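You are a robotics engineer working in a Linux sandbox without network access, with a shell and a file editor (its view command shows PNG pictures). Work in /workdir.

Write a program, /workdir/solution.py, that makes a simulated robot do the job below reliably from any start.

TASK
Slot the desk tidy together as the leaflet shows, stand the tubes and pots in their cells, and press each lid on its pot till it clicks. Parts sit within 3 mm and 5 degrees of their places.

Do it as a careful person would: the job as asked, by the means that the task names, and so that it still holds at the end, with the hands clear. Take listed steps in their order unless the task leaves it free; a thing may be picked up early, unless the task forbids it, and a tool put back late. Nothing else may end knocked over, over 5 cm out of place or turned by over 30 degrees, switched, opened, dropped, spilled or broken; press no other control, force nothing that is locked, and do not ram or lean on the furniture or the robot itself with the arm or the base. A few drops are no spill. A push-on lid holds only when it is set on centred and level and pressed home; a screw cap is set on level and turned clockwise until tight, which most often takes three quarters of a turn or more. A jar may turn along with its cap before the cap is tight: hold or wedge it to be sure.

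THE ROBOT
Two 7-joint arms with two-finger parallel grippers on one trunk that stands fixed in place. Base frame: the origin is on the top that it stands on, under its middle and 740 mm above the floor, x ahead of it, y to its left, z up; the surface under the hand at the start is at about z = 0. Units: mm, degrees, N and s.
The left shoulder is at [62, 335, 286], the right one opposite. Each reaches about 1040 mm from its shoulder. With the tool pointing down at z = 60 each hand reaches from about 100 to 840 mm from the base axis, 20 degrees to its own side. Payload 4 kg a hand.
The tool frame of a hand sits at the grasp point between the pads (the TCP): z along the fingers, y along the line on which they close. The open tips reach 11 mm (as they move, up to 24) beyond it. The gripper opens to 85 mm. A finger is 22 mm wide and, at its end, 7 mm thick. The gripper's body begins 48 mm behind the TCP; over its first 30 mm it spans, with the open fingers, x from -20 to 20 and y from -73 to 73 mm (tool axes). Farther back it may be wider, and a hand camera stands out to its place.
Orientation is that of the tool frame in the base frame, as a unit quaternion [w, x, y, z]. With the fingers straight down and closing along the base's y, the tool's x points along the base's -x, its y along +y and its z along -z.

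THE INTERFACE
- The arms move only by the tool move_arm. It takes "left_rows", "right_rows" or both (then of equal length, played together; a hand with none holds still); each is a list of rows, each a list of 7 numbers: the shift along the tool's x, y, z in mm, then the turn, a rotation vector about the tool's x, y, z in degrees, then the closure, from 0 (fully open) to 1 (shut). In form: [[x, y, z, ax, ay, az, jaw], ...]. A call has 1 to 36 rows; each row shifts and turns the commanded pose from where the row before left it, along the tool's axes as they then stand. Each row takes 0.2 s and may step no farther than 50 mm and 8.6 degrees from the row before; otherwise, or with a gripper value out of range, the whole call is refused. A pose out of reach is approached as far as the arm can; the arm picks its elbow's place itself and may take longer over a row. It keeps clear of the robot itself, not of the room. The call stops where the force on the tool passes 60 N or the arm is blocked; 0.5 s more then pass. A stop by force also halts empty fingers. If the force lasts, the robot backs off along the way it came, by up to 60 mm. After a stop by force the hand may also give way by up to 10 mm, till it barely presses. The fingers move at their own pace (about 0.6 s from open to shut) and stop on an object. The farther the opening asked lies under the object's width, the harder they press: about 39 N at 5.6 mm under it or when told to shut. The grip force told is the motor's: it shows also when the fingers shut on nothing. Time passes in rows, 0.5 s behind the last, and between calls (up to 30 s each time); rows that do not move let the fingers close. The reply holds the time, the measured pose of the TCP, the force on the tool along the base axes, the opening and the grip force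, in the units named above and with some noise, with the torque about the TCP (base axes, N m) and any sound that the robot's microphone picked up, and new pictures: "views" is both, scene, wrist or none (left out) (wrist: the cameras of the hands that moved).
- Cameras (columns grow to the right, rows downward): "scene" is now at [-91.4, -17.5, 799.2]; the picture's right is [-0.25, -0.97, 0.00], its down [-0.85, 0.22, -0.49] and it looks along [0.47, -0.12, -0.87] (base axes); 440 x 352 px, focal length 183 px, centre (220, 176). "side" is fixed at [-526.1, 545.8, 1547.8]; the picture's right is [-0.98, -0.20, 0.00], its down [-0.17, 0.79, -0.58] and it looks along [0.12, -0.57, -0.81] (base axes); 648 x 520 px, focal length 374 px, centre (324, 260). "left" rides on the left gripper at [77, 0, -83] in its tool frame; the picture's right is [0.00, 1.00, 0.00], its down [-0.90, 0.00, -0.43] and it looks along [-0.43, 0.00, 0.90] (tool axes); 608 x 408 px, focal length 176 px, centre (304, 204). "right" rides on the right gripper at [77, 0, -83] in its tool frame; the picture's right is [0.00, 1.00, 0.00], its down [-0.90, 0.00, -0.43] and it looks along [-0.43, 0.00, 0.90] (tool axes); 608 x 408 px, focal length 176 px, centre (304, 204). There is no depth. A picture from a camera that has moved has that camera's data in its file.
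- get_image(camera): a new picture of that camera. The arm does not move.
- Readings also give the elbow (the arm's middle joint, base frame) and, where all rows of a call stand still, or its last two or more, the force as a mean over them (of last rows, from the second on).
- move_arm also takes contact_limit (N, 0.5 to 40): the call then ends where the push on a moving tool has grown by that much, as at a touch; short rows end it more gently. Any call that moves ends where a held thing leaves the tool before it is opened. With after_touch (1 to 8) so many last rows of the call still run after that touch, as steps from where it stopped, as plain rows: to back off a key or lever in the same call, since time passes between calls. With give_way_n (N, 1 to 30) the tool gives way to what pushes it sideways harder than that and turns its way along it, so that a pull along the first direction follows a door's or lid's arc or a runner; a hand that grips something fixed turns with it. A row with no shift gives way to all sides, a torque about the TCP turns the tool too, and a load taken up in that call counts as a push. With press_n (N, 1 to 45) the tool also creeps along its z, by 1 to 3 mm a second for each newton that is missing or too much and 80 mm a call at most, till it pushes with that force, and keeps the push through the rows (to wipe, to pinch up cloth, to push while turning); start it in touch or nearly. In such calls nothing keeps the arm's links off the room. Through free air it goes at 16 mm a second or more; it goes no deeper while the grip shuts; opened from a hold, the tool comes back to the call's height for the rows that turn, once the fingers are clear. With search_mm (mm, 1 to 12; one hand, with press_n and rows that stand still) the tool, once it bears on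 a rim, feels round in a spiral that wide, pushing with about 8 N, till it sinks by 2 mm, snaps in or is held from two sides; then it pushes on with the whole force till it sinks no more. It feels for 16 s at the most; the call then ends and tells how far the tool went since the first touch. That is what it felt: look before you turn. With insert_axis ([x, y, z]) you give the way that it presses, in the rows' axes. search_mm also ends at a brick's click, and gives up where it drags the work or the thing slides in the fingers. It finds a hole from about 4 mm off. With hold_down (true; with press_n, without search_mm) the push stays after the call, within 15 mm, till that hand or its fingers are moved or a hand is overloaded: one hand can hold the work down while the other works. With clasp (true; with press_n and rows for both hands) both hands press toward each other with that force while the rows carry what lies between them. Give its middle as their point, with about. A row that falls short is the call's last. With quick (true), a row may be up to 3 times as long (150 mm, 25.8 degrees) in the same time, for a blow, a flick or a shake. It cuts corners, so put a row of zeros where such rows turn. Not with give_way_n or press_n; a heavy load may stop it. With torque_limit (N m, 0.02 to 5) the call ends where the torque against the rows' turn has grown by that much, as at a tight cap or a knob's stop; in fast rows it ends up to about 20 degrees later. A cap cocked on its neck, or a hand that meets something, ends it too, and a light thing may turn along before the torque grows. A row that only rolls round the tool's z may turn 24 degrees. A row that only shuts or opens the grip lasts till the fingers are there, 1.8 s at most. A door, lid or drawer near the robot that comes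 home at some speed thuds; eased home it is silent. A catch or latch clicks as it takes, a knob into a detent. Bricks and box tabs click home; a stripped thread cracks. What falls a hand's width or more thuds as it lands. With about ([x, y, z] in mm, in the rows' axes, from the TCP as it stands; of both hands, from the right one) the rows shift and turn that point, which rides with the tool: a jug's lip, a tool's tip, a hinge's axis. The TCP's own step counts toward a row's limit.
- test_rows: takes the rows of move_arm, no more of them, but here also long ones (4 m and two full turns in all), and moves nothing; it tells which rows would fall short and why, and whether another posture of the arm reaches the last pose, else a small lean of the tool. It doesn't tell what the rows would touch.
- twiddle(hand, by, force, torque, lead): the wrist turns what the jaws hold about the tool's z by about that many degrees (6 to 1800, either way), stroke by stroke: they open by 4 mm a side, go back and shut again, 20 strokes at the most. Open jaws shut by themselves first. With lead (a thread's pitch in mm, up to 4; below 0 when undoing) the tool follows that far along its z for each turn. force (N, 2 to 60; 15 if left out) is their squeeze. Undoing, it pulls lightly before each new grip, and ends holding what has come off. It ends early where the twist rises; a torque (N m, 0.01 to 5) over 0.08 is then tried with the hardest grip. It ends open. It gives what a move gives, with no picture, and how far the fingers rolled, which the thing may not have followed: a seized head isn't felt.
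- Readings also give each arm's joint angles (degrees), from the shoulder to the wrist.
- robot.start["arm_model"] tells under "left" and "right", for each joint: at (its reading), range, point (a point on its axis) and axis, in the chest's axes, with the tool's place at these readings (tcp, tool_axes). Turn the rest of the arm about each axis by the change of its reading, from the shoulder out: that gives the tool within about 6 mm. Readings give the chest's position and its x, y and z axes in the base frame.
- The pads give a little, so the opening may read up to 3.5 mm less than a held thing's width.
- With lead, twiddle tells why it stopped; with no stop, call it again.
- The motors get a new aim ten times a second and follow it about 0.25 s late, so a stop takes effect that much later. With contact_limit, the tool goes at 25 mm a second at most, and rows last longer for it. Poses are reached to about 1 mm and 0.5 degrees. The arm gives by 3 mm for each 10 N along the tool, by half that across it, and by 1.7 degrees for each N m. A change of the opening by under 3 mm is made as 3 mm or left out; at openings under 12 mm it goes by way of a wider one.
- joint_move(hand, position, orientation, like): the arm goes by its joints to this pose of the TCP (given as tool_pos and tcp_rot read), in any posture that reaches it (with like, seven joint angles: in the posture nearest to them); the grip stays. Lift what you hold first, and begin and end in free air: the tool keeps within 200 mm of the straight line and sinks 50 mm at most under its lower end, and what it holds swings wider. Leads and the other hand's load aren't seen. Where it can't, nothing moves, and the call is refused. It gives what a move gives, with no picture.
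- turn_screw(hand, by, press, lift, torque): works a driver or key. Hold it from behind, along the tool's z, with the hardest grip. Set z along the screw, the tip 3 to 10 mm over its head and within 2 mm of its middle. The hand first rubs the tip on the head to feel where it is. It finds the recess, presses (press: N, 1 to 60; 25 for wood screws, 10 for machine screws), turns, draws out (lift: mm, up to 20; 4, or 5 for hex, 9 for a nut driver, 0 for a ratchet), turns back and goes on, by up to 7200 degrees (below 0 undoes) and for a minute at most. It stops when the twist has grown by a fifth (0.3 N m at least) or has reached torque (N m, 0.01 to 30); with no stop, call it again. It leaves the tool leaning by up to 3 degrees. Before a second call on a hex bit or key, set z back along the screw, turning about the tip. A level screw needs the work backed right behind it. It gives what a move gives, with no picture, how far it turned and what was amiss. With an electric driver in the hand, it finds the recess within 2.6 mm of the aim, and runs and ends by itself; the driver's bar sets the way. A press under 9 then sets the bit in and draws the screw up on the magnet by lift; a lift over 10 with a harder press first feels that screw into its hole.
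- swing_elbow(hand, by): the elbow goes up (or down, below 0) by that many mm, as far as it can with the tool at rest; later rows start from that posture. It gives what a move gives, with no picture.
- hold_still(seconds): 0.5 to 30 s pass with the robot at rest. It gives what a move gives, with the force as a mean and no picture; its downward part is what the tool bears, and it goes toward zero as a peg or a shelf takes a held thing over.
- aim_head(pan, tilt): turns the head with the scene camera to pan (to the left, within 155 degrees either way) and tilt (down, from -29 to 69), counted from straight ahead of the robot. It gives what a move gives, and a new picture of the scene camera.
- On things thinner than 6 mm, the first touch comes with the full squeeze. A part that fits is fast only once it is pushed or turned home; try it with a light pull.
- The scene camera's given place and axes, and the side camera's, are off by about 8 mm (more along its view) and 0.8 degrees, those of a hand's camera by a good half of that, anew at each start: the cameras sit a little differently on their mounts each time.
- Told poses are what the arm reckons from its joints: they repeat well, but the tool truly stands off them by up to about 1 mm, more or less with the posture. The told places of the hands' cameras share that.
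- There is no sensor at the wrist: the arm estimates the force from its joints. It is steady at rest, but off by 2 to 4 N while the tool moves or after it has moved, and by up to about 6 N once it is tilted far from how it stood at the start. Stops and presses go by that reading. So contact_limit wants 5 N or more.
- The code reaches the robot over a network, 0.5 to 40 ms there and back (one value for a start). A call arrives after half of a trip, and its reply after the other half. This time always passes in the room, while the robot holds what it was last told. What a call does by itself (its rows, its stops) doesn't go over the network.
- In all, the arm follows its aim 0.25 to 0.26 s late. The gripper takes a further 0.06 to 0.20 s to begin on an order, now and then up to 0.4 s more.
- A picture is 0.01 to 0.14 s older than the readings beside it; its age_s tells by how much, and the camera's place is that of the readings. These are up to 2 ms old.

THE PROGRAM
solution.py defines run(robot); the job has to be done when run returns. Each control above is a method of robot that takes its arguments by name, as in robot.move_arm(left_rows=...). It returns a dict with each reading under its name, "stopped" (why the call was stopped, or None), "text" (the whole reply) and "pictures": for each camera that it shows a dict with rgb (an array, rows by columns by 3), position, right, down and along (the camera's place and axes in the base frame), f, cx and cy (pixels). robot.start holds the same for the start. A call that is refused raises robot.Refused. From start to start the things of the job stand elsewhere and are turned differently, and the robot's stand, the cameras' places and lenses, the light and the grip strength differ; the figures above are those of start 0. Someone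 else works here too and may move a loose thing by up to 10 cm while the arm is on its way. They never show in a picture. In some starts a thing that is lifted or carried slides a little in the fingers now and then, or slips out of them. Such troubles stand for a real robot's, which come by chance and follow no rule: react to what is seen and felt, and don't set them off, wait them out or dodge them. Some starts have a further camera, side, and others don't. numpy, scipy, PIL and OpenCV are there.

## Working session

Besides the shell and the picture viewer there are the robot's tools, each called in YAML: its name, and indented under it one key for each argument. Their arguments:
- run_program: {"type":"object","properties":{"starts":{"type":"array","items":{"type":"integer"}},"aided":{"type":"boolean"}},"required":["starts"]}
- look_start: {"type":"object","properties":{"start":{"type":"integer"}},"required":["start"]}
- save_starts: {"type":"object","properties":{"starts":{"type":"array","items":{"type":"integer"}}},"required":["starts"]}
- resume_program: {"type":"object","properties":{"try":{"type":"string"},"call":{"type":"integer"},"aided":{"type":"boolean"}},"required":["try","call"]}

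Start 0 reads:
time: 0.0
left_tool_pos: [541.2, 48.8, 332.2]
left_tcp_rot: [0.0, 0.0, 1.0, 0.0]
left_contact_force: [0.0, 0.0, 0.0]
left_wrist_torque: [0.0, 0.0, 0.0]
left_opening: 85.2
left_grasp_force: 0.0
left_joint angles: [23.2, 36.4, -16.1, 51.9, 9.5, 92.7, 144.2]
left_elbow: [290.0, 238.0, 625.9]
right_tool_pos: [477.1, -459.2, 329.7]
right_tcp_rot: [0.0, 0.0, 1.0, 0.0]
right_contact_force: [0.0, 0.0, 0.0]
right_wrist_torque: [0.0, 0.0, 0.0]
right_opening: 85.2
right_grasp_force: 0.1
right_joint angles: [18.6, 22.1, 53.8, 82.7, -17.8, 84.0, -145.0]
right_elbow: [217.1, -285.0, 673.8]
chest position: [-0.1, -0.0, 285.8]
chest axes: [[1.0, 0.0, 0.0], [0.0, 1.0, 0.0], [0.0, 0.0, 1.0]]
head pan, tilt: [-14.3, 60.8]
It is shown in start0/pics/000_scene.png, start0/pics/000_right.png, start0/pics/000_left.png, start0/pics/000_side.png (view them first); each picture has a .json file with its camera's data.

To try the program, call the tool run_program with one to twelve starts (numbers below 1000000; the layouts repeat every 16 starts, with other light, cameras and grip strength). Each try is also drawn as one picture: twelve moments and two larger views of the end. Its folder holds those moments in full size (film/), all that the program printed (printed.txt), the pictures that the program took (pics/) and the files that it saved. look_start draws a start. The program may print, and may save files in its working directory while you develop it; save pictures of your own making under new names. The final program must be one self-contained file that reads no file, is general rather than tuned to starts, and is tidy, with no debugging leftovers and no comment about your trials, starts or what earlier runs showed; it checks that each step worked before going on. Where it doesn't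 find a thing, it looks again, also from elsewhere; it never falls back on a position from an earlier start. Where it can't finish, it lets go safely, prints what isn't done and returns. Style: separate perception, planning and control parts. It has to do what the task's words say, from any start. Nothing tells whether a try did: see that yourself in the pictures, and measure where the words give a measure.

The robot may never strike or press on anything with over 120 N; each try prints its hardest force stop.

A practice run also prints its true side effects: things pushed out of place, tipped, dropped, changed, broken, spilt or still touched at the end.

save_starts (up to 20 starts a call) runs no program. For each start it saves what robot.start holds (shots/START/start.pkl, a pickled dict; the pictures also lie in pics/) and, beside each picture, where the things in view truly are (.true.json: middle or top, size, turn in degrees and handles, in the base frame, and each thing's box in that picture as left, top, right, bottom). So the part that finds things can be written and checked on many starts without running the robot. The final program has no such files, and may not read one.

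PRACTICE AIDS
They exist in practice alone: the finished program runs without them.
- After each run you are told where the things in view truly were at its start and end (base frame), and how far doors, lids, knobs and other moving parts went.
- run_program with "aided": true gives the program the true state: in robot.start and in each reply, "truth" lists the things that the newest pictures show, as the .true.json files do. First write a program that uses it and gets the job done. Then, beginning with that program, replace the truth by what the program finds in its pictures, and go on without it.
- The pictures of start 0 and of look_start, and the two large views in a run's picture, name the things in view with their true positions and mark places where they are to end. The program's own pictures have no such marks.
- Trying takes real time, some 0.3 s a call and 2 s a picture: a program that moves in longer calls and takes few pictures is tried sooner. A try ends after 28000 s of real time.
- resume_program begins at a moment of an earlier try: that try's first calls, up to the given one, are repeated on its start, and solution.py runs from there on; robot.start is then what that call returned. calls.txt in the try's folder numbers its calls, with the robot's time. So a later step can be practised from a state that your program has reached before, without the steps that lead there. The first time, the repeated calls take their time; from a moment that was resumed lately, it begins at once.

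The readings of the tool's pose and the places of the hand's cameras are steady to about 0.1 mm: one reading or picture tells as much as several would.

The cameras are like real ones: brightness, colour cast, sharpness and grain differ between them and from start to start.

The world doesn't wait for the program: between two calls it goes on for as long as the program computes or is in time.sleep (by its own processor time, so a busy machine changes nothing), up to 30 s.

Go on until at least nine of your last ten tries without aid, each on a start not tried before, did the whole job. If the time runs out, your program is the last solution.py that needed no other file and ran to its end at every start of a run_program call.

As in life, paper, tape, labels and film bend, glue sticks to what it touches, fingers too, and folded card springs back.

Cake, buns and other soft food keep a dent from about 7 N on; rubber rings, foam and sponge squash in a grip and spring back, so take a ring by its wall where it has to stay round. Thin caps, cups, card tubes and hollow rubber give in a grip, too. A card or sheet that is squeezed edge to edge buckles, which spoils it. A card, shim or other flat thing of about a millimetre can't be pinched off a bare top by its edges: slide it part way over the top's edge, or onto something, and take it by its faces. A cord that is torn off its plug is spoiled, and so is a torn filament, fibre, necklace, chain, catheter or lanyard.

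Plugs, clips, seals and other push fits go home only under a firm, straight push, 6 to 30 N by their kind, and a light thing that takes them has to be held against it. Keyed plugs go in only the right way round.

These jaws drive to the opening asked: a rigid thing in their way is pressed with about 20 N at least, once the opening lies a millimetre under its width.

```bash
cd /workdir; ls -laR . | head -50; cat start0/pics/*.json; nproc; free -g; python3 -c "import cv2, scipy, numpy; print(cv2.__version__, scipy.__version__, numpy.__version__)"; python3 --version
```

```text
.:
total 16
drwxr-xr-x  4 agent agent 4096 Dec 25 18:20 .
drwxr-xr-x 22 root  root  4096 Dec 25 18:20 ..
drwxr-xr-x  2 agent agent 4096 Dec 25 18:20 pics
drwxr-xr-x  3 agent agent 4096 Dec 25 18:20 start0

./pics:
total 8
drwxr-xr-x 2 agent agent 4096 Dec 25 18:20 .
drwxr-xr-x 4 agent agent 4096 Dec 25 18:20 ..

./start0:
total 12
drwxr-xr-x 3 agent agent 4096 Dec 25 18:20 .
drwxr-xr-x 4 agent agent 4096 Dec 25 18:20 ..
drwxr-xr-x 2 agent agent 4096 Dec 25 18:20 pics

./start0/pics:
total 1572
drwxr-xr-x 2 agent agent   4096 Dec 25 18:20 .
drwxr-xr-x 3 agent agent   4096 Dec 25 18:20 ..
-rw-r--r-- 1 agent agent    188 Jan  1  1970 000_left.json
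-rw-r--r-- 1 agent agent 405387 Jan  1  1970 000_left.png
-rw-r--r-- 1 agent agent    192 Jan  1  1970 000_right.json
-rw-r--r-- 1 agent agent 333207 Jan  1  1970 000_right.png
-rw-r--r-- 1 agent agent    194 Jan  1  1970 000_scene.json
-rw-r--r-- 1 agent agent 272686 Jan  1  1970 000_scene.png
-rw-r--r-- 1 agent agent    196 Jan  1  1970 000_side.json
-rw-r--r-- 1 agent agent 566567 Jan  1  1970 000_side.png
{"position": [464.0, 48.8, 414.1], "right": [0.0005, 1.0, 0.0003], "down": [0.9026, -0.0006, 0.4303], "along": [0.4303, 0.0, -0.9026], "f": 176.3, "cx": 304.0, "cy": 204.0, "age_s": 0.048}{"position": [400.2, -459.0, 412.3], "right": [0.0005, 1.0, -0.0], "down": [0.9025, -0.0004, 0.4307], "along": [0.4307, -0.0002, -0.9025], "f": 176.3, "cx": 304.0, "cy": 204.0, "age_s": 0.044}{"position": [-91.4, -17.5, 799.2], "right": [-0.2471, -0.969, 0.0], "down": [-0.8459, 0.2157, -0.4878], "along": [0.4726, -0.1205, -0.873], "f": 182.7, "cx": 220.0, "cy": 176.0, "age_s": 0.022}{"position": [-526.1, 545.8, 1547.8], "right": [-0.979, -0.2038, 0.0], "down": [-0.1654, 0.7946, -0.5841], "along": [0.119, -0.5719, -0.8117], "f": 374.1, "cx": 324.0, "cy": 260.0, "age_s": 0.097}2
               total        used        free      shared  buff/cache   available
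Mem:               3           0           3           0           0           3
Swap:              0           0           0
4.12.0 1.16.1 2.3.5
Python 3.13.15
```

View /workdir/start0/pics/000_scene.png

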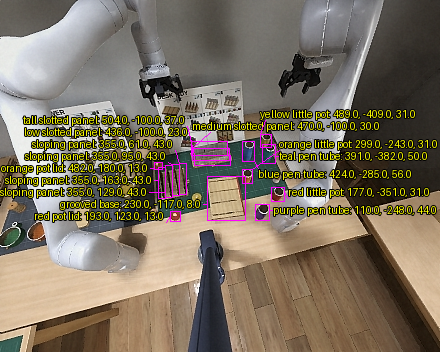

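View /workdir/start0/pics/000_right.png

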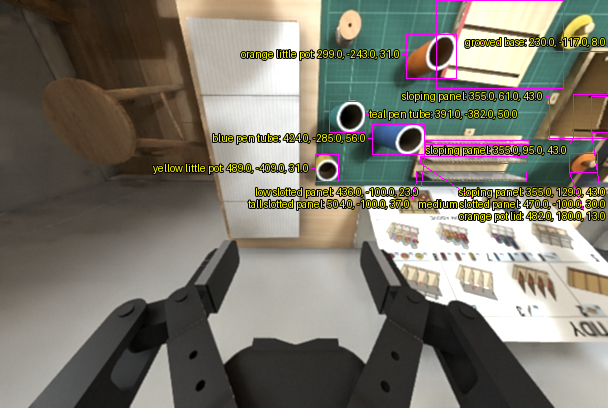

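View /workdir/start0/pics/000_left.png

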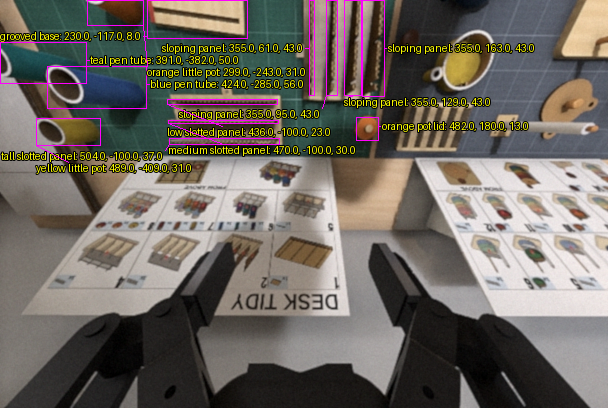

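View /workdir/start0/pics/000_side.png

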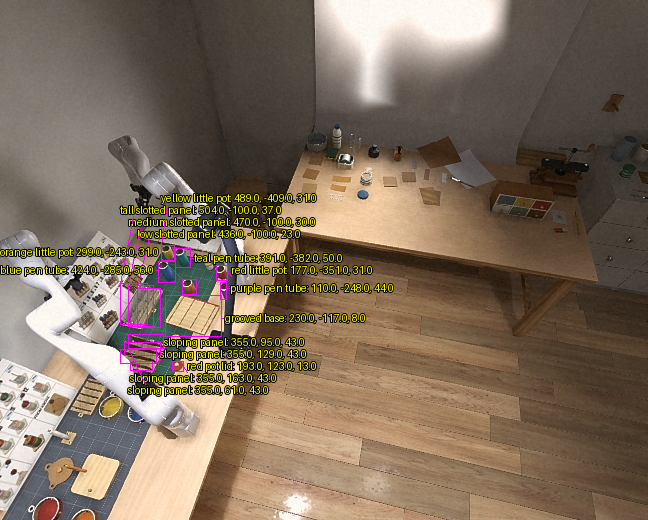

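save_starts:
  starts: [0,1,2,3,4,5,6,7,8,9,10,11,12,13,14,15]

```text
shots/0: start.pkl, pics/000_scene.true.json, pics/000_right.true.json, pics/000_left.true.json, pics/000_side.true.json
shots/1: start.pkl, pics/000_scene.true.json, pics/000_right.true.json, pics/000_left.true.json, pics/000_side.true.json
shots/2: start.pkl, pics/000_scene.true.json, pics/000_right.true.json, pics/000_left.true.json, pics/000_side.true.json
shots/3: start.pkl, pics/000_scene.true.json, pics/000_right.true.json, pics/000_left.true.json, pics/000_side.true.json
shots/4: start.pkl, pics/000_scene.true.json, pics/000_right.true.json, pics/000_left.true.json, pics/000_side.true.json
shots/5: start.pkl, pics/000_scene.true.json, pics/000_right.true.json, pics/000_left.true.json, pics/000_side.true.json
shots/6: start.pkl, pics/000_scene.true.json, pics/000_right.true.json, pics/000_left.true.json, pics/000_side.true.json
shots/7: start.pkl, pics/000_scene.true.json, pics/000_right.true.json, pics/000_left.true.json, pics/000_side.true.json
shots/8: start.pkl, pics/000_scene.true.json, pics/000_right.true.json, pics/000_left.true.json, pics/000_side.true.json
shots/9: start.pkl, pics/000_scene.true.json, pics/000_right.true.json, pics/000_left.true.json, pics/000_side.true.json
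shots/10: start.pkl, pics/000_scene.true.json, pics/000_right.true.json, pics/000_left.true.json, pics/000_side.true.json
shots/11: start.pkl, pics/000_scene.true.json, pics/000_right.true.json, pics/000_left.true.json, pics/000_side.true.json
shots/12: start.pkl, pics/000_scene.true.json, pics/000_right.true.json, pics/000_left.true.json, pics/000_side.true.json
shots/13: start.pkl, pics/000_scene.true.json, pics/000_right.true.json, pics/000_left.true.json, pics/000_side.true.json
shots/14: start.pkl, pics/000_scene.true.json, pics/000_right.true.json, pics/000_left.true.json, pics/000_side.true.json
shots/15: start.pkl, pics/000_scene.true.json, pics/000_right.true.json, pics/000_left.true.json, pics/000_side.true.json
```

look_start:
  start: 1

```text
time: 0.0
left_tool_pos: [433.9, 152.5, 298.6]
left_tcp_rot: [0.0, 0.001, 1.0, 0.0]
left_contact_force: [0.0, 0.0, 0.0]
left_wrist_torque: [0.0, 0.0, 0.0]
left_opening: 85.2
left_grasp_force: 0.0
left_joint angles: [8.1, 16.9, -23.0, 89.5, 6.8, 75.0, 148.1]
left_elbow: [180.0, 319.0, 689.0]
right_tool_pos: [493.0, -229.2, 276.8]
right_tcp_rot: [0.001, 0.001, 1.0, 0.0]
right_contact_force: [0.0, 0.0, 0.0]
right_wrist_torque: [0.0, 0.0, 0.0]
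right_opening: 85.2
right_grasp_force: 0.1
right_joint angles: [-25.0, 33.0, -63.2, 86.0, 29.7, 79.2, 139.8]
right_elbow: [258.9, -433.1, 641.9]
chest position: [-0.1, -0.0, 285.7]
chest axes: [[1.0, -0.0004, 0.0], [0.0004, 1.0, 0.0], [0.0, 0.0, 1.0]]
head pan, tilt: [-14.6, 60.4]
pictures: runs/002_start1/pics/000_scene.png, runs/002_start1/pics/000_right.png, runs/002_start1/pics/000_left.png, runs/002_start1/pics/000_side.png
```

```bash
cd /workdir; ls -R shots/0; cat shots/0/pics/000_scene.true.json; echo; python3 -c "
import pickle
s=pickle.load(open('shots/0/start.pkl','rb'))
for k,v in s.items():
    if k=='pictures':
        for n,p in v.items(): print(n,{a:(b if a!='rgb' else b.shape) for a,b in p.items()})
    else: print(k,v)
"
```

```text
shots/0:
pics
start.pkl

shots/0/pics:
000_left.json
000_left.png
000_left.true.json
000_right.json
000_right.png
000_right.true.json
000_scene.json
000_scene.png
000_scene.true.json
000_side.json
000_side.png
000_side.true.json
{"time_s": 0.0, "things": [{"name": "grooved base", "centre": [230.0, -117.0, 8.0], "size": [200.0, 151.0, 15.0], "yaw": -6.0, "tilt": 0, "foot_top_z": [0.0, 15.0], "box": [207, 176, 245, 220]}, {"name": "sloping panel", "centre": [355.0, 163.0, 43.0], "size": [4.0, 136.0, 73.0], "yaw": -90.0, "tilt": 0, "foot_top_z": [6.0, 79.0], "box": [158, 167, 165, 198]}, {"name": "sloping panel", "centre": [355.0, 129.0, 43.0], "size": [4.0, 136.0, 73.0], "yaw": -90.0, "tilt": 0, "foot_top_z": [6.0, 79.0], "box": [165, 165, 172, 197]}, {"name": "sloping panel", "centre": [355.0, 95.0, 43.0], "size": [4.0, 136.0, 73.0], "yaw": -90.0, "tilt": 0, "foot_top_z": [6.0, 79.0], "box": [172, 164, 179, 195]}, {"name": "sloping panel", "centre": [355.0, 61.0, 43.0], "size": [4.0, 136.0, 73.0], "yaw": -90.0, "tilt": 0,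 "foot_top_z": [6.0, 79.0], "box": [179, 163, 186, 194]}, {"name": "low slotted panel", "centre": [436.0, -100.0, 23.0], "size": [192.0, 4.0, 34.0], "yaw": -90.0, "tilt": 0, "foot_top_z": [6.0, 40.0], "box": [194, 155, 230, 165]}, {"name": "medium slotted panel", "centre": [470.0, -100.0, 30.0], "size": [192.0, 4.0, 48.0], "yaw": -90.0, "tilt": 0, "foot_top_z": [6.0, 54.0], "box": [192, 148, 229, 160]}, {"name": "tall slotted panel", "centre": [504.0, -100.0, 37.0], "size": [192.0, 4.0, 62.0], "yaw": -90.0, "tilt": 0, "foot_top_z": [6.0, 68.0], "box": [191, 141, 227, 155]}, {"name": "blue pen tube", "centre": [424.0, -285.0, 56.0], "size": [44.0, 44.0, 112.0], "yaw": 99.0, "tilt": 0, "foot_top_z": [0.0, 112.0], "box": [242, 141, 254, 161]}, {"name": "teal pen tube", "centre": [391.0, -382.0, 50.0], "size": [44.0, 44.0, 100.0], "yaw": 6.0, "tilt": 0, "foot_top_z": [0.0, 100.0], "box": [262, 144, 275, 163]}, {"name": "purple pen tube", "centre": [110.0, -248.0, 44.0], "size": [44.0, 44.0, 88.0], "yaw": -104.0, "tilt": 0, "foot_top_z": [0.0, 88.0], "box": [255, 204, 269, 220]}, {"name": "red little pot", "centre": [177.0, -351.0, 31.0], "size": [44.0, 44.0, 62.0], "yaw": -178.0, "tilt": 0, "foot_top_z": [0.0, 62.0], "box": [271, 187, 284, 201]}, {"name": "orange little pot", "centre": [299.0, -243.0, 31.0], "size": [44.0, 44.0, 62.0], "yaw": -86.0, "tilt": 0, "foot_top_z": [0.0, 62.0], "box": [242, 169, 252, 183]}, {"name": "yellow little pot", "centre": [489.0, -409.0, 31.0], "size": [44.0, 44.0, 62.0], "yaw": 30.0, "tilt": 0, "foot_top_z": [0.0, 62.0], "box": [260, 134, 271, 147]}, {"name": "red pot lid", "centre": [193.0, 123.0, 13.0], "size": [44.0, 44.0, 26.0], "yaw": -98.0, "tilt": 0, "foot_top_z": [0.0, 26.0], "box": [170, 211, 180, 221]}, {"name": "orange pot lid",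 "centre": [482.0, 180.0, 13.0], "size": [44.0, 44.0, 26.0], "yaw": 17.0, "tilt": 0, "foot_top_z": [0.0, 26.0], "box": [154, 162, 162, 169]}]}
stopped None
text time: 0.0
left_tool_pos: [541.2, 48.8, 332.2]
left_tcp_rot: [0.0, 0.0, 1.0, 0.0]
left_contact_force: [0.0, 0.0, 0.0]
left_wrist_torque: [0.0, 0.0, 0.0]
left_opening: 85.2
left_grasp_force: 0.0
left_joint angles: [23.2, 36.4, -16.1, 51.9, 9.5, 92.7, 144.2]
left_elbow: [290.0, 238.0, 625.9]
right_tool_pos: [477.1, -459.2, 329.7]
right_tcp_rot: [0.0, 0.0, 1.0, 0.0]
right_contact_force: [0.0, 0.0, 0.0]
right_wrist_torque: [0.0, 0.0, 0.0]
right_opening: 85.2
right_grasp_force: 0.1
right_joint angles: [18.6, 22.1, 53.8, 82.7, -17.8, 84.0, -145.0]
right_elbow: [217.1, -285.0, 673.8]
chest position: [-0.1, -0.0, 285.8]
chest axes: [[1.0, 0.0, 0.0], [0.0, 1.0, 0.0], [0.0, 0.0, 1.0]]
head pan, tilt: [-14.3, 60.8]
time 0.0
left_tool_pos [541.2, 48.8, 332.2]
left_tcp_rot [0.0, 0.0, 1.0, 0.0]
left_contact_force [0.0, 0.0, 0.0]
left_wrist_torque [0.0, 0.0, 0.0]
left_opening 85.2
left_grasp_force 0.0
left_joint angles [23.2, 36.4, -16.1, 51.9, 9.5, 92.7, 144.2]
left_elbow [290.0, 238.0, 625.9]
right_tool_pos [477.1, -459.2, 329.7]
right_tcp_rot [0.0, 0.0, 1.0, 0.0]
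right_contact_force [0.0, 0.0, 0.0]
right_wrist_torque [0.0, 0.0, 0.0]
right_opening 85.2
right_grasp_force 0.1
right_joint angles [18.6, 22.1, 53.8, 82.7, -17.8, 84.0, -145.0]
right_elbow [217.1, -285.0, 673.8]
chest position [-0.1, -0.0, 285.8]
chest axes [[1.0, 0.0, 0.0], [0.0, 1.0, 0.0], [0.0, 0.0, 1.0]]
head pan, tilt [-14.3, 60.8]
scene {'position': array([-91.4, -17.5, 799.2]), 'right': array([-0.2471, -0.969 ,  0.    ]), 'down': array([-0.8459,  0.2157, -0.4878]), 'along': array([ 0.4726, -0.1205, -0.873 ]), 'f': 182.7, 'cx': 220.0, 'cy': 176.0, 'age_s': 0.022, 'rgb': (352, 440, 3)}
right {'position': array([ 400.2, -459. ,  412.3]), 'right': array([ 5.e-04,  1.e+00, -0.e+00]), 'down': array([ 9.025e-01, -4.000e-04,  4.307e-01]), 'along': array([ 4.307e-01, -2.000e-04, -9.025e-01]), 'f': 176.3, 'cx': 304.0, 'cy': 204.0, 'age_s': 0.044, 'rgb': (408, 608, 3)}
left {'position': array([464. ,  48.8, 414.1]), 'right': array([5.e-04, 1.e+00, 3.e-04]), 'down': array([ 9.026e-01, -6.000e-04,  4.303e-01]), 'along': array([ 0.4303,  0.    , -0.9026]), 'f': 176.3, 'cx': 304.0, 'cy': 204.0, 'age_s': 0.048, 'rgb': (408, 608, 3)}
side {'position': array([-526.1,  545.8, 1547.8]), 'right': array([-0.979 , -0.2038,  0.    ]), 'down': array([-0.1654,  0.7946, -0.5841]), 'along': array([ 0.119 , -0.5719, -0.8117]), 'f': 374.1, 'cx': 324.0, 'cy': 260.0, 'age_s': 0.097, 'rgb': (520, 648, 3)}
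arm_model {'left': {'at': [23.16, 36.38, -16.07, 51.93, 9.46, 92.74, 144.25], 'range': [[-175.0, 175.0], [-126.0, 126.0], [-175.0, 175.0], [2.0, 145.0], [-175.0, 175.0], [-117.0, 117.0], [-175.0, 175.0]], 'point': [[60.0, 330.0, -128.3], [62.1, 334.9, 0.0], [179.3, 291.7, 169.4], [290.3, 237.6, 339.8], [455.5, 110.8, 350.9], [541.3, 48.8, 355.9], [541.2, 48.7, 188.5]], 'axis': [[0.0, 0.0, -1.0], [0.3934, 0.9194, 0.0], [0.5453, -0.2333, 0.8051], [0.583, 0.7957, -0.1642], [0.8104, -0.5839, 0.0478], [0.5845, 0.8114, -0.0001], [-0.0001, 0.0, -1.0]], 'slides': [False, False, False, False, False, False, False], 'tcp': [541.2, 48.7, 46.4], 'tool_axes': [[-1.0, 0.0003, 0.0001], [0.0003, 1.0, 0.0], [-0.0001, 0.0, -1.0]]}, 'right': {'at': [18.63, 22.15, 53.81, 82.73, -17.8, 84.03, -145.05], 'range': [[-175.0, 175.0], [-126.0, 126.0], [-175.0, 175.0], [2.0, 145.0], [-175.0, 175.0], [-117.0, 117.0], [-175.0, 175.0]], 'point': [[60.0, -330.0, -128.3], [61.7, -335.1, 0.0], [138.9, -315.8, 194.9], [217.4, -285.4, 387.8], [390.6, -399.1, 364.3], [477.0, -459.3, 353.3], [477.2, -459.2, 185.9]], 'axis': [[0.0, 0.0, 1.0], [-0.3195, 0.9476, 0.0], [-0.3572, -0.1204, -0.9262], [0.5197, 0.7984, -0.3042], [-0.8151, 0.57, 0.1035], [0.5731, 0.8195, -0.0002], [-0.0003, 0.0004, 1.0]], 'slides': [False, False, False, False, False, False, False], 'tcp': [477.2, -459.3, 43.8], 'tool_axes': [[-1.0, 0.0002, -0.0003], [0.0002, 1.0, -0.0004], [0.0003, -0.0004, -1.0]]}}
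```

```bash
cd /workdir; cat > dump.py <<'E'
import json,glob,pickle,sys
for s in range(16):
    T={}
    for f in glob.glob(f'shots/{s}/pics/*.true.json'):
        for t in json.load(open(f))['things']:
            T[(t['name'],tuple(t['centre']))]=t
    st=pickle.load(open(f'shots/{s}/start.pkl','rb'))
    print('START',s,st['left_tool_pos'],st['right_tool_pos'],st['head pan, tilt'],list(st['pictures']), [p['f'] for p in st['pictures'].values()])
    for k in sorted(T):
        t=T[k]; ex={a:b for a,b in t.items() if a not in('name','centre','size','yaw','tilt','foot_top_z','box')}
        print('  ',t['name'],[int(x) for x in t['centre']],[int(x) for x in t['size']],int(t['yaw']),ex or '')
E
python3 dump.py | head -130
```

```text
START 0 [541.2, 48.8, 332.2] [477.1, -459.2, 329.7] [-14.3, 60.8] ['scene', 'right', 'left', 'side'] [182.7, 176.3, 176.3, 374.1]
   blue pen tube [424, -285, 56] [44, 44, 112] 99 
   grooved base [230, -117, 8] [200, 151, 15] -6 
   low slotted panel [436, -100, 23] [192, 4, 34] -90 
   medium slotted panel [470, -100, 30] [192, 4, 48] -90 
   orange little pot [299, -243, 31] [44, 44, 62] -86 
   orange pot lid [482, 180, 13] [44, 44, 26] 17 
   purple pen tube [110, -248, 44] [44, 44, 88] -104 
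   red little pot [177, -351, 31] [44, 44, 62] -178 
   red pot lid [193, 123, 13] [44, 44, 26] -98 
   sloping panel [355, 61, 43] [4, 136, 73] -90 
   sloping panel [355, 95, 43] [4, 136, 73] -90 
   sloping panel [355, 129, 43] [4, 136, 73] -90 
   sloping panel [355, 163, 43] [4, 136, 73] -90 
   tall slotted panel [504, -100, 37] [192, 4, 62] -90 
   teal pen tube [391, -382, 50] [44, 44, 100] 6 
   yellow little pot [489, -409, 31] [44, 44, 62] 30 
START 1 [433.9, 152.5, 298.6] [493.0, -229.2, 276.8] [-14.6, 60.4] ['scene', 'right', 'left', 'side'] [208.8, 176.3, 176.3, 365.2]
   blue pen tube [343, -364, 56] [44, 44, 112] -23 
   grooved base [311, -45, 8] [200, 151, 15] -86 
   low slotted panel [436, -50, 23] [192, 4, 34] -90 
   medium slotted panel [470, -50, 30] [192, 4, 48] -90 
   orange little pot [178, 7, 31] [44, 44, 62] -134 
   orange pot lid [576, 233, 13] [44, 44, 26] 123 
   purple pen tube [463, -228, 44] [44, 44, 88] -122 
   red little pot [250, -208, 31] [44, 44, 62] -99 
   red pot lid [135, -91, 13] [44, 44, 26] 119 
   sloping panel [355, 111, 43] [4, 136, 73] -90 
   sloping panel [355, 145, 43] [4, 136, 73] -90 
   sloping panel [355, 179, 43] [4, 136, 73] -90 
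   sloping panel [355, 213, 43] [4, 136, 73] -90 
   tall slotted panel [504, -50, 37] [192, 4, 62] -90 
   teal pen tube [159, -227, 50] [44, 44, 100] -55 
   yellow little pot [592, -321, 31] [44, 44, 62] -123 
START 2 [423.7, 178.7, 299.4] [476.7, -263.2, 331.2] [-7.5, 65.2] ['scene', 'right', 'left', 'side'] [165.4, 176.3, 176.3, 370.9]
   blue pen tube [491, -310, 56] [44, 44, 112] -43 
   grooved base [276, -60, 8] [200, 151, 15] 6 
   low slotted panel [436, 0, 23] [192, 4, 34] -90 
   medium slotted panel [470, 0, 30] [192, 4, 48] -90 
   orange little pot [361, -326, 31] [44, 44, 62] 89 
   orange pot lid [495, 259, 13] [44, 44, 26] 102 
   purple pen tube [365, -253, 44] [44, 44, 88] 57 
   red little pot [122, -17, 31] [44, 44, 62] 92 
   red pot lid [86, 116, 13] [44, 44, 26] 68 
   sloping panel [355, 161, 43] [4, 136, 73] -90 
   sloping panel [355, 195, 43] [4, 136, 73] -90 
   sloping panel [355, 229, 43] [4, 136, 73] -90 
   sloping panel [355, 263, 43] [4, 136, 73] -90 
   tall slotted panel [504, 0, 37] [192, 4, 62] -90 
   teal pen tube [460, -199, 50] [44, 44, 100] -17 
   yellow little pot [247, -200, 31] [44, 44, 62] -170 
START 3 [435.5, 147.9, 345.7] [459.9, -289.6, 300.0] [-0.5, 57.9] ['scene', 'right', 'left', 'side'] [219.2, 176.3, 176.3, 526.2]
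   blue pen tube [437, -290, 56] [44, 44, 112] 34 
   grooved base [228, -47, 8] [200, 151, 15] 180 
   low slotted panel [436, 0, 23] [192, 4, 34] -90 
   medium slotted panel [470, 0, 30] [192, 4, 48] -90 
   orange little pot [405, -182, 31] [44, 44, 62] 105 
   orange pot lid [261, 91, 13] [44, 44, 26] 109 
   purple pen tube [567, -289, 44] [44, 44, 88] 119 
   red little pot [197, -230, 31] [44, 44, 62] 51 
   red pot lid [370, 84, 13] [44, 44, 26] -100 
   sloping panel [355, 161, 43] [4, 136, 73] -90 
   sloping panel [355, 195, 43] [4, 136, 73] -90 
   sloping panel [355, 229, 43] [4, 136, 73] -90 
   sloping panel [355, 263, 43] [4, 136, 73] -90 
   tall slotted panel [504, 0, 37] [192, 4, 62] -90 
   teal pen tube [333, -283, 50] [44, 44, 100] 27 
   yellow little pot [314, -198, 31] [44, 44, 62] -47 
START 4 [445.2, 115.1, 311.6] [478.8, -257.5, 340.4] [4.5, 68.6] ['scene', 'right', 'left', 'side'] [177.0, 176.3, 176.3, 561.8]
   blue pen tube [572, -292, 56] [44, 44, 112] 44 
   grooved base [170, -32, 8] [200, 151, 15] 75 
   low slotted panel [436, 0, 23] [192, 4, 34] -90 
   medium slotted panel [470, 0, 30] [192, 4, 48] -90 
   orange little pot [166, -218, 31] [44, 44, 62] -76 
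   orange pot lid [328, 83, 13] [44, 44, 26] -105 
   purple pen tube [469, -201, 44] [44, 44, 88] 31 
   red little pot [362, -192, 31] [44, 44, 62] -88 
   red pot lid [159, 185, 13] [44, 44, 26] -42 
   sloping panel [355, 161, 43] [4, 136, 73] -90 
   sloping panel [355, 195, 43] [4, 136, 73] -90 
   sloping panel [355, 229, 43] [4, 136, 73] -90 
   sloping panel [355, 263, 43] [4, 136, 73] -90 
   tall slotted panel [504, 0, 37] [192, 4, 62] -90 
   teal pen tube [426, -278, 50] [44, 44, 100] -140 
   yellow little pot [336, -301, 31] [44, 44, 62] 115 
START 5 [436.2, 145.5, 324.9] [486.3, -242.7, 296.4] [-1.6, 65.3] ['scene', 'right', 'left', 'side'] [194.9, 176.3, 176.3, 396.0]
   blue pen tube [541, -334, 56] [44, 44, 112] -15 
   grooved base [294, -76, 8] [200, 151, 15] -80 
   low slotted panel [436, -50, 23] [192, 4, 34] -90 
   medium slotted panel [470, -50, 30] [192, 4, 48] -90 
   orange little pot [143, -115, 31] [44, 44, 62] -1 
   orange pot lid [573, 229, 13] [44, 44, 26] -156 
   purple pen tube [72, -109, 44] [44, 44, 88] -91 
   red little pot [458, -256, 31] [44, 44, 62] 55 
   red pot lid [172, 111, 13] [44, 44, 26] 89 
   sloping panel [355, 111, 43] [4, 136, 73] -90 
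   sloping panel [355, 145, 43] [4, 136, 73] -90 
   sloping panel [355, 179, 43] [4, 136, 73] -90 
   sloping panel [355, 213, 43] [4, 136, 73] -90 
   tall slotted panel [504, -50, 37] [192, 4, 62] -90 
   teal pen tube [359, -345, 50] [44, 44, 100] -7 
   yellow little pot [201, -262, 31] [44, 44, 62] 2 
START 6 [411.7, 205.0, 285.0] [429.2, -166.4, 276.2] [-5.0, 67.7] ['scene', 'right', 'left', 'side'] [201.4, 176.3, 176.3, 371.9]
   blue pen tube [472, -148, 56] [44, 44, 112] 179 
   grooved base [231, -17, 8] [200, 151, 15] 109 
   low slotted panel [436, 0, 23] [192, 4, 34] -90 
   medium slotted panel [470, 0, 30] [192, 4, 48] -90 
   orange little pot [455, -227, 31] [44, 44, 62] 91 
   orange pot lid [482, 302, 13] [44, 44, 26] -156 
   purple pen tube [351, -197, 44] [44, 44, 88] 154 
   red little pot [242, -184, 31] [44, 44, 62] -29 
   red pot lid [32, 148, 13] [44, 44, 26] 63 
   sloping panel [355, 161, 43] [4, 136, 73] -90 
   sloping panel [355, 195, 43] [4, 136, 73] -90 
   sloping panel [355, 229, 43] [4, 136, 73] -90 
   sloping panel [355, 263, 43] [4, 136, 73] -90 
   tall slotted panel [504, 0, 37] [192, 4, 62] -90 
   teal pen tube [443, -288, 50] [44, 44, 100] 177 
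   yellow little pot [352, -272, 31] [44, 44, 62] -130 
START 7 [422.6, 181.6, 272.9] [500.7, -213.1, 290.8] [-1.8, 62.4] ['scene', 'right', 'left', 'side'] [186.7, 176.3, 176.3, 694.0]
   blue pen tube [536, -222, 56] [44, 44, 112] -73 
   grooved base [329, 15, 8] [200, 151, 15] -93 
   low slotted panel [436, 0, 23] [192, 4, 34] -90 
   medium slotted panel [470, 0, 30] [192, 4, 48] -90 
   orange little pot [114, -45, 31] [44, 44, 62] -32 
   orange pot lid [149, 143, 13] [44, 44, 26] 175 
   purple pen tube [89, -126, 44] [44, 44, 88] -121 
   red little pot [280, -210, 31] [44, 44, 62] 108 
   red pot lid [181, 31, 13] [44, 44, 26] 123 
   sloping panel [355, 161, 43] [4, 136, 73] -90 
```

```bash
cd /workdir; python3 -c "
import pickle,cv2,numpy as np
ims=[]
for s in range(16):
    st=pickle.load(open(f'shots/{s}/start.pkl','rb'))
    im=st['pictures']['scene']['rgb'][60:280,80:360]
    im=cv2.resize(im,None,fx=1.8,fy=1.8,interpolation=cv2.INTER_CUBIC)
    cv2.putText(im,str(s),(5,25),0,1,(255,255,0),2)
    ims.append(im)
m=np.vstack([np.hstack(ims[i*4:i*4+4]) for i in range(4)])
cv2.imwrite('pics/all_scene.png',m[...,::-1])
"
```

```text
(no output)
```

View /workdir/pics/all_scene.png

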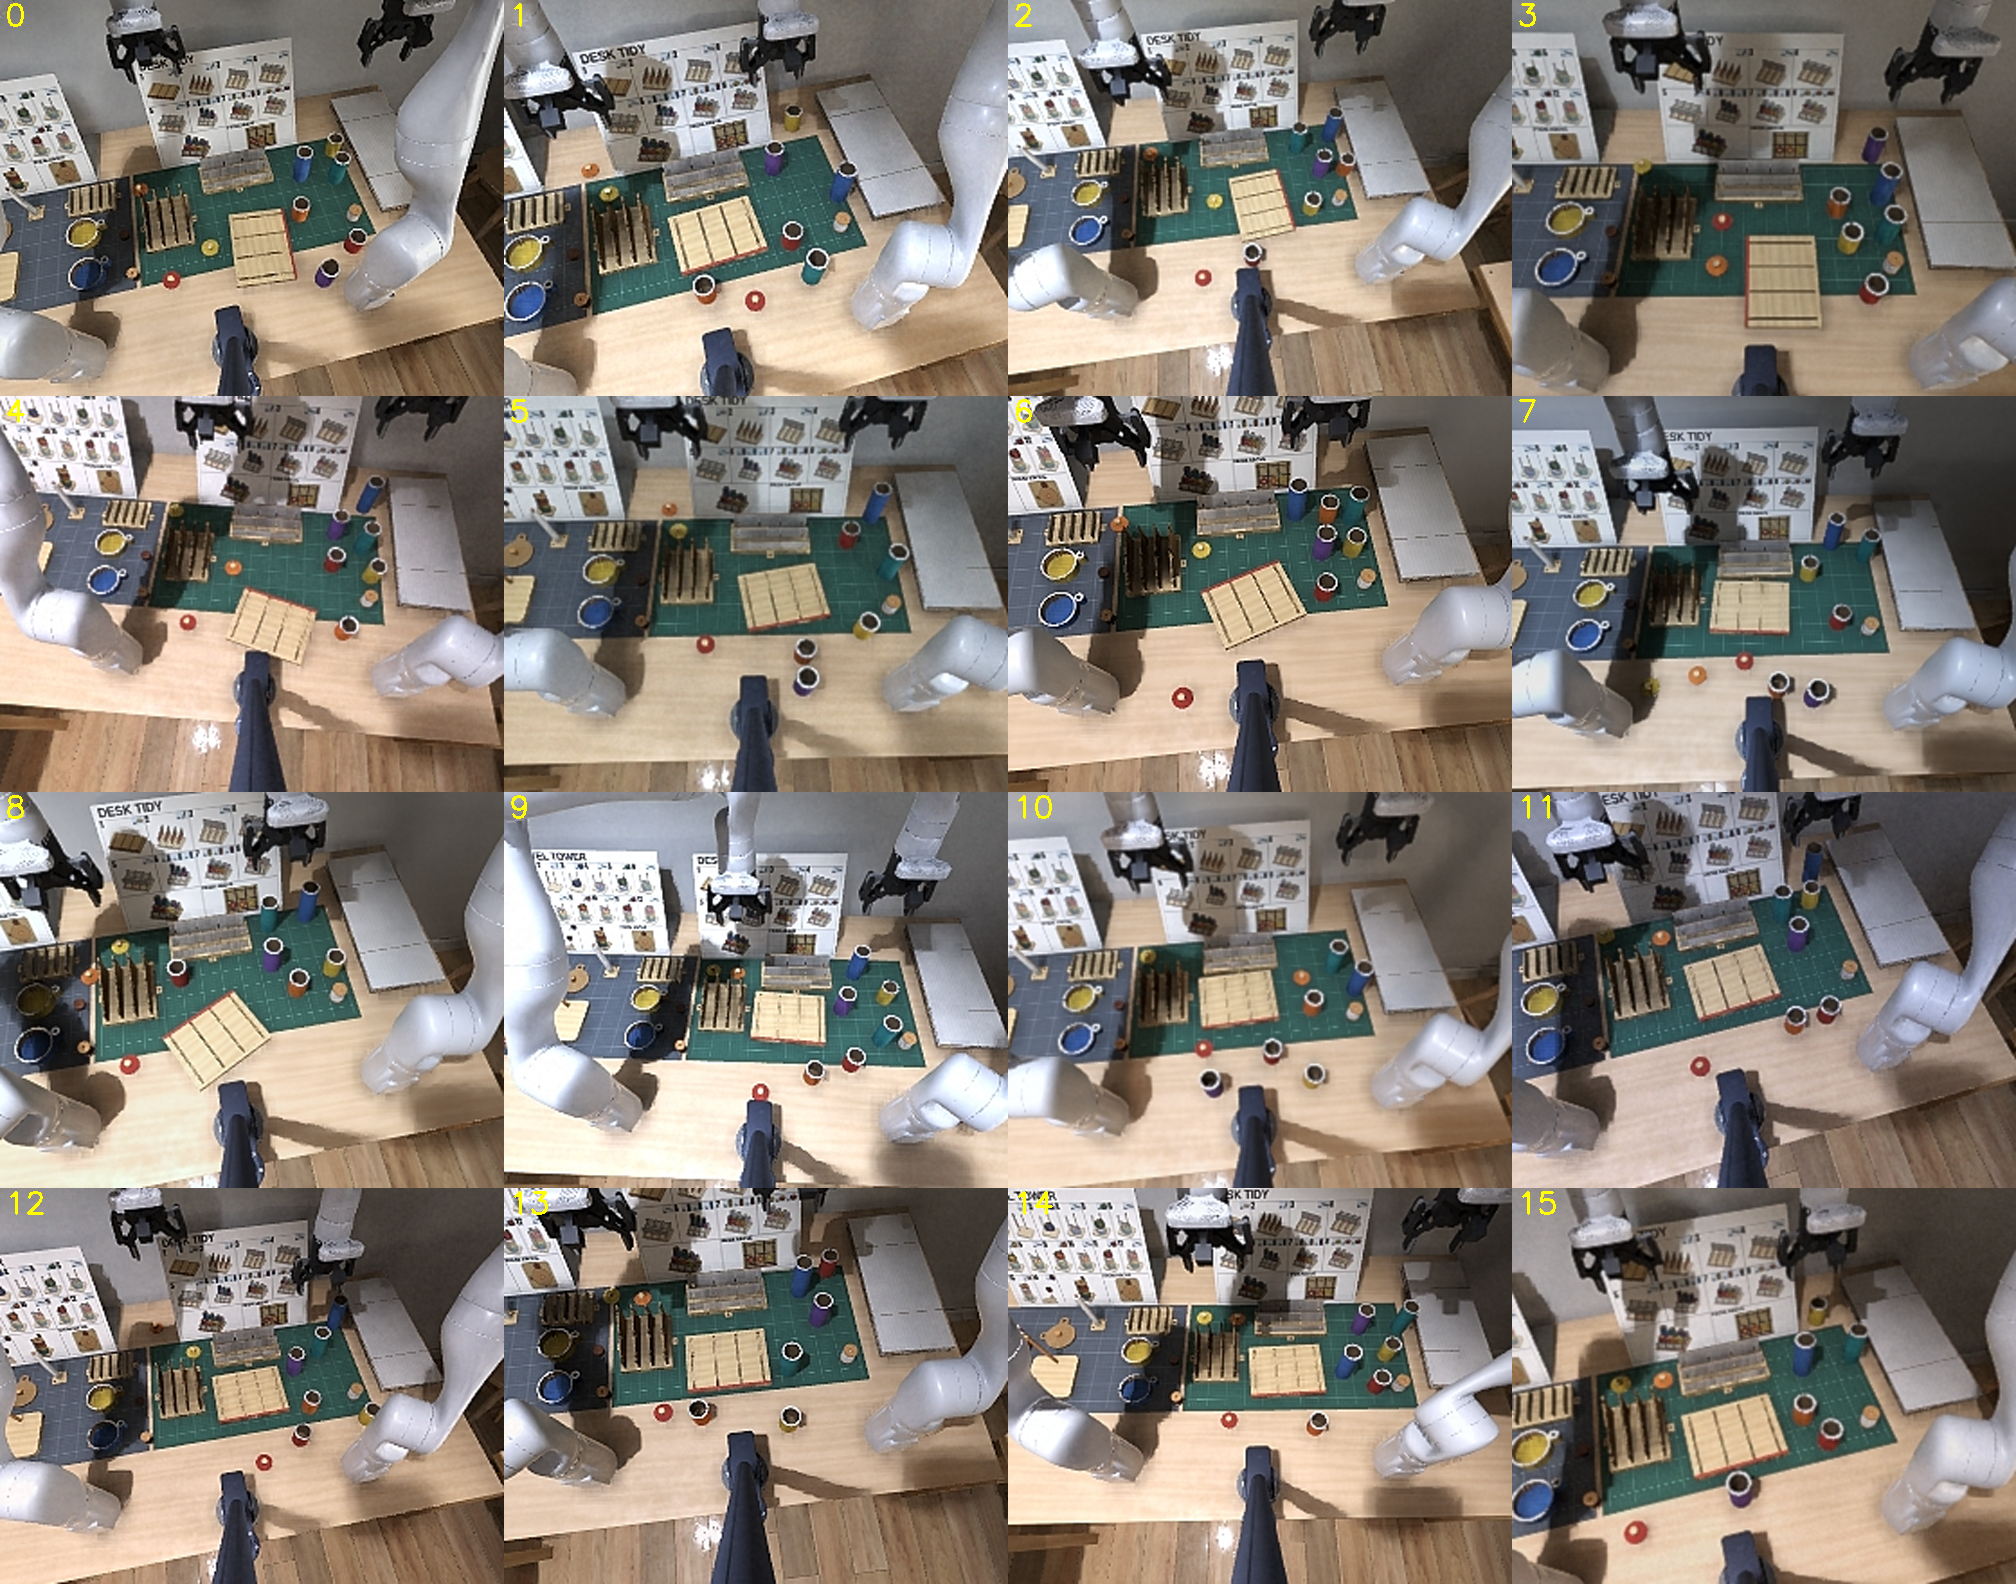

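```bash
cd /workdir; cat > dump.py <<'E'
import json,glob,pickle,sys
for s in range(16):
    T={}
    for f in glob.glob(f'shots/{s}/pics/*.true.json'):
        for t in json.load(open(f))['things']:
            T[(t['name'],tuple(t['centre']))]=t
    st=pickle.load(open(f'shots/{s}/start.pkl','rb'))
    out=[]
    for k in sorted(T):
        t=T[k]
        n=t['name'].split()
        if n[0] in('medium','tall'): continue
        if n[0]=='sloping' and any(o.startswith('sl') for o in out): continue
        out.append(f"{n[0][:3]}{n[-1][0]} {int(t['centre'][0])},{int(t['centre'][1])}"+(f" yaw{int(t['yaw'])}" if n[0] in('grooved','sloping','low') else ''))
    print(s,len(T),'; '.join(out))
E
python3 dump.py; python3 -c "
import pickle,numpy as np
for s in range(16):
    st=pickle.load(open(f'shots/{s}/start.pkl','rb'))
    print(s,st['left_tool_pos'],st['right_tool_pos'],st['left_joint angles'],st['right_joint angles'],st['arm_model']['left']['point'][0],st['chest position'],list(st['pictures']))
"
```

```text
0 16 blut 424,-285; grob 230,-117 yaw-6; lowp 436,-100 yaw-90; orap 299,-243; oral 482,180; purt 110,-248; redp 177,-351; redl 193,123; slop 355,61 yaw-90; teat 391,-382; yelp 489,-409
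1 16 blut 343,-364; grob 311,-45 yaw-86; lowp 436,-50 yaw-90; orap 178,7; oral 576,233; purt 463,-228; redp 250,-208; redl 135,-91; slop 355,111 yaw-90; teat 159,-227; yelp 592,-321
2 16 blut 491,-310; grob 276,-60 yaw6; lowp 436,0 yaw-90; orap 361,-326; oral 495,259; purt 365,-253; redp 122,-17; redl 86,116; slop 355,161 yaw-90; teat 460,-199; yelp 247,-200
3 16 blut 437,-290; grob 228,-47 yaw180; lowp 436,0 yaw-90; orap 405,-182; oral 261,91; purt 567,-289; redp 197,-230; redl 370,84; slop 355,161 yaw-90; teat 333,-283; yelp 314,-198
4 16 blut 572,-292; grob 170,-32 yaw75; lowp 436,0 yaw-90; orap 166,-218; oral 328,83; purt 469,-201; redp 362,-192; redl 159,185; slop 355,161 yaw-90; teat 426,-278; yelp 336,-301
5 16 blut 541,-334; grob 294,-76 yaw-80; lowp 436,-50 yaw-90; orap 143,-115; oral 573,229; purt 72,-109; redp 458,-256; redl 172,111; slop 355,111 yaw-90; teat 359,-345; yelp 201,-262
6 16 blut 472,-148; grob 231,-17 yaw109; lowp 436,0 yaw-90; orap 455,-227; oral 482,302; purt 351,-197; redp 242,-184; redl 32,148; slop 355,161 yaw-90; teat 443,-288; yelp 352,-272
7 16 blut 536,-222; grob 329,15 yaw-93; lowp 436,0 yaw-90; orap 114,-45; oral 149,143; purt 89,-126; redp 280,-210; redl 181,31; slop 355,161 yaw-90; teat 487,-310; yelp 430,-146
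8 16 blut 513,-268; grob 202,18 yaw117; lowp 436,0 yaw-90; orap 296,-192; oral 420,308; purt 376,-147; redp 375,87; redl 175,219; slop 355,161 yaw-90; teat 496,-161; yelp 336,-293
9 16 blut 486,-276; grob 327,-75 yaw-94; lowp 436,-100 yaw-90; orap 161,-131; oral 476,77; purt 361,-226; redp 198,-233; redl 115,-1; slop 355,61 yaw-90; teat 270,-322; yelp 402,-354
10 16 blut 333,-306; grob 333,15 yaw-88; lowp 436,0 yaw-90; orap 288,-179; oral 383,-166; purt 100,87; redp 166,-59; redl 200,109; slop 355,161 yaw-90; teat 411,-260; yelp 98,-147
11 16 blut 574,-342; grob 310,-54 yaw-86; lowp 436,-50 yaw-90; orap 164,-167; oral 478,91; purt 375,-238; redp 168,-248; redl 124,59; slop 355,111 yaw-90; teat 470,-226; yelp 495,-314
12 16 blut 525,-404; grob 313,-84 yaw-89; lowp 436,-100 yaw-90; orap 244,-246; oral 611,173; purt 375,-231; redp 155,-196; redl 107,-86; slop 355,61 yaw-90; teat 425,-320; yelp 180,-395
13 16 blut 470,-197; grob 283,14 yaw-90; lowp 436,0 yaw-90; orap 147,87; oral 490,222; purt 375,-231; redp 527,-282; redl 166,176; slop 355,161 yaw-90; teat 244,-133; yelp 107,-113
14 16 blut 305,-238; grob 309,-80 yaw-87; lowp 436,-100 yaw-90; orap 146,-148; oral 483,56; purt 449,-302; redp 259,-322; redl 167,74; slop 355,61 yaw-90; teat 450,-419; yelp 358,-367
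15 16 blut 433,-235; grob 299,-38 yaw-88; lowp 436,-50 yaw-90; orap 308,-198; oral 481,92; purt 163,-24; redp 236,-233; redl 146,187; slop 355,111 yaw-90; teat 439,-364; yelp 574,-318
0 [541.2, 48.8, 332.2] [477.1, -459.2, 329.7] [23.2, 36.4, -16.1, 51.9, 9.5, 92.7, 144.2] [18.6, 22.1, 53.8, 82.7, -17.8, 84.0, -145.0] [60.0, 330.0, -128.3] [-0.1, -0.0, 285.8] ['scene', 'right', 'left', 'side']
1 [433.9, 152.5, 298.6] [493.0, -229.2, 276.8] [8.1, 16.9, -23.0, 89.5, 6.8, 75.0, 148.1] [-25.0, 33.0, -63.2, 86.0, 29.7, 79.2, 139.8] [60.0, 330.0, -128.3] [-0.1, -0.0, 285.7] ['scene', 'right', 'left', 'side']
2 [423.7, 178.7, 299.4] [476.7, -263.2, 331.2] [-16.3, 19.9, -53.1, 92.3, 16.3, 76.0, 140.8] [-35.0, 32.3, -75.3, 82.4, 31.1, 88.5, 141.2] [60.0, 330.0, -128.3] [-0.0, 0.2, 285.8] ['scene', 'right', 'left', 'side']
3 [435.5, 147.9, 345.7] [459.9, -289.6, 300.0] [0.3, 17.8, -35.6, 81.6, 10.3, 83.8, 144.4] [-43.1, 37.4, -85.2, 90.5, 37.3, 86.6, 136.6] [60.0, 330.0, -128.3] [0.2, 0.0, 285.9] ['scene', 'right', 'left', 'side']
4 [445.2, 115.1, 311.6] [478.8, -257.5, 340.4] [5.3, 22.1, -35.2, 82.3, 12.8, 79.5, 139.2] [-32.8, 30.9, -72.4, 80.4, 29.3, 89.3, 142.7] [60.0, 330.0, -128.3] [0.1, 0.0, 285.6] ['scene', 'right', 'left', 'side']
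5 [436.2, 145.5, 324.9] [486.3, -242.7, 296.4] [0.7, 18.6, -35.3, 84.5, 10.8, 80.4, 143.6] [-27.1, 30.1, -62.6, 85.2, 26.8, 80.8, 143.5] [60.0, 330.0, -128.3] [-0.0, -0.2, 285.7] ['scene', 'right', 'left', 'side']
6 [411.7, 205.0, 285.0] [429.2, -166.4, 276.2] [-6.2, 13.0, -31.6, 98.1, 7.1, 70.9, 153.0] [-5.6, 19.3, -39.9, 94.0, 13.1, 71.4, 143.0] [60.0, 330.0, -128.3] [-0.0, 0.1, 285.8] ['scene', 'right', 'left', 'side']
7 [422.6, 181.6, 272.9] [500.7, -213.1, 290.8] [-8.6, 17.9, -40.4, 96.4, 12.1, 70.3, 145.4] [-21.4, 33.2, -62.0, 82.1, 29.2, 81.8, 139.4] [60.0, 330.0, -128.3] [-0.0, 0.0, 286.0] ['scene', 'right', 'left', 'side']
8 [396.5, 231.4, 289.6] [429.7, -163.5, 284.5] [-41.5, 30.2, -87.0, 100.3, 30.8, 79.8, 128.9] [-8.9, 20.5, -45.6, 92.5, 15.1, 73.5, 140.8] [60.0, 330.0, -128.3] [-0.1, -0.1, 285.8] ['scene', 'right', 'left', 'side']
9 [456.5, 56.0, 249.1] [466.1, -279.6, 281.3] [21.6, 27.8, -20.3, 82.8, 9.9, 71.2, 137.1] [-40.5, 39.0, -83.6, 91.8, 39.0, 84.5, 134.3] [60.0, 330.0, -128.3] [0.1, -0.0, 285.9] ['scene', 'right', 'left', 'side']
10 [437.4, 143.2, 323.4] [462.9, -285.3, 330.2] [4.4, 18.0, -30.2, 84.5, 9.1, 79.9, 145.0] [-41.4, 33.0, -81.1, 85.5, 32.6, 88.9, 141.2] [60.0, 330.0, -128.3] [0.0, -0.0, 285.7] ['scene', 'right', 'left', 'side']
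11 [443.1, 122.8, 259.4] [461.0, -288.1, 253.8] [0.6, 24.9, -40.6, 90.3, 16.9, 71.1, 135.9] [-42.3, 42.3, -85.5, 96.3, 42.6, 82.2, 131.3] [60.0, 330.0, -128.3] [-0.1, 0.1, 285.8] ['scene', 'right', 'left', 'side']
12 [537.2, 84.5, 335.1] [460.7, -288.6, 239.2] [15.6, 33.9, -24.2, 57.2, 13.2, 91.2, 144.3] [-32.5, 26.1, -55.0, 98.4, 23.0, 67.6, 151.4] [60.0, 330.0, -128.3] [-0.1, -0.1, 285.7] ['scene', 'right', 'left', 'side']
13 [408.5, 212.3, 282.0] [437.2, -141.5, 308.5] [-34.9, 28.1, -78.5, 98.8, 28.2, 76.8, 130.6] [-0.7, 20.1, -38.3, 86.3, 12.5, 77.9, 141.4] [60.0, 330.0, -128.3] [-0.0, 0.0, 285.6] ['scene', 'right', 'left', 'side']
14 [368.1, 76.8, 330.5] [417.4, -348.7, 327.5] [26.9, 13.2, -15.8, 87.7, 3.6, 79.7, 137.1] [116.6, -39.9, 75.7, 97.0, 38.6, 93.6, 137.9] [60.0, 330.0, -128.3] [0.1, 0.0, 285.9] ['scene', 'right', 'left', 'side']
15 [535.2, 95.4, 265.4] [480.0, -255.3, 261.1] [11.1, 34.9, -28.1, 69.7, 15.9, 79.1, 142.1] [-25.5, 27.4, -53.4, 91.5, 22.8, 72.7, 148.3] [60.0, 330.0, -128.3] [-0.0, 0.2, 285.8] ['scene', 'right', 'left', 'side']
```

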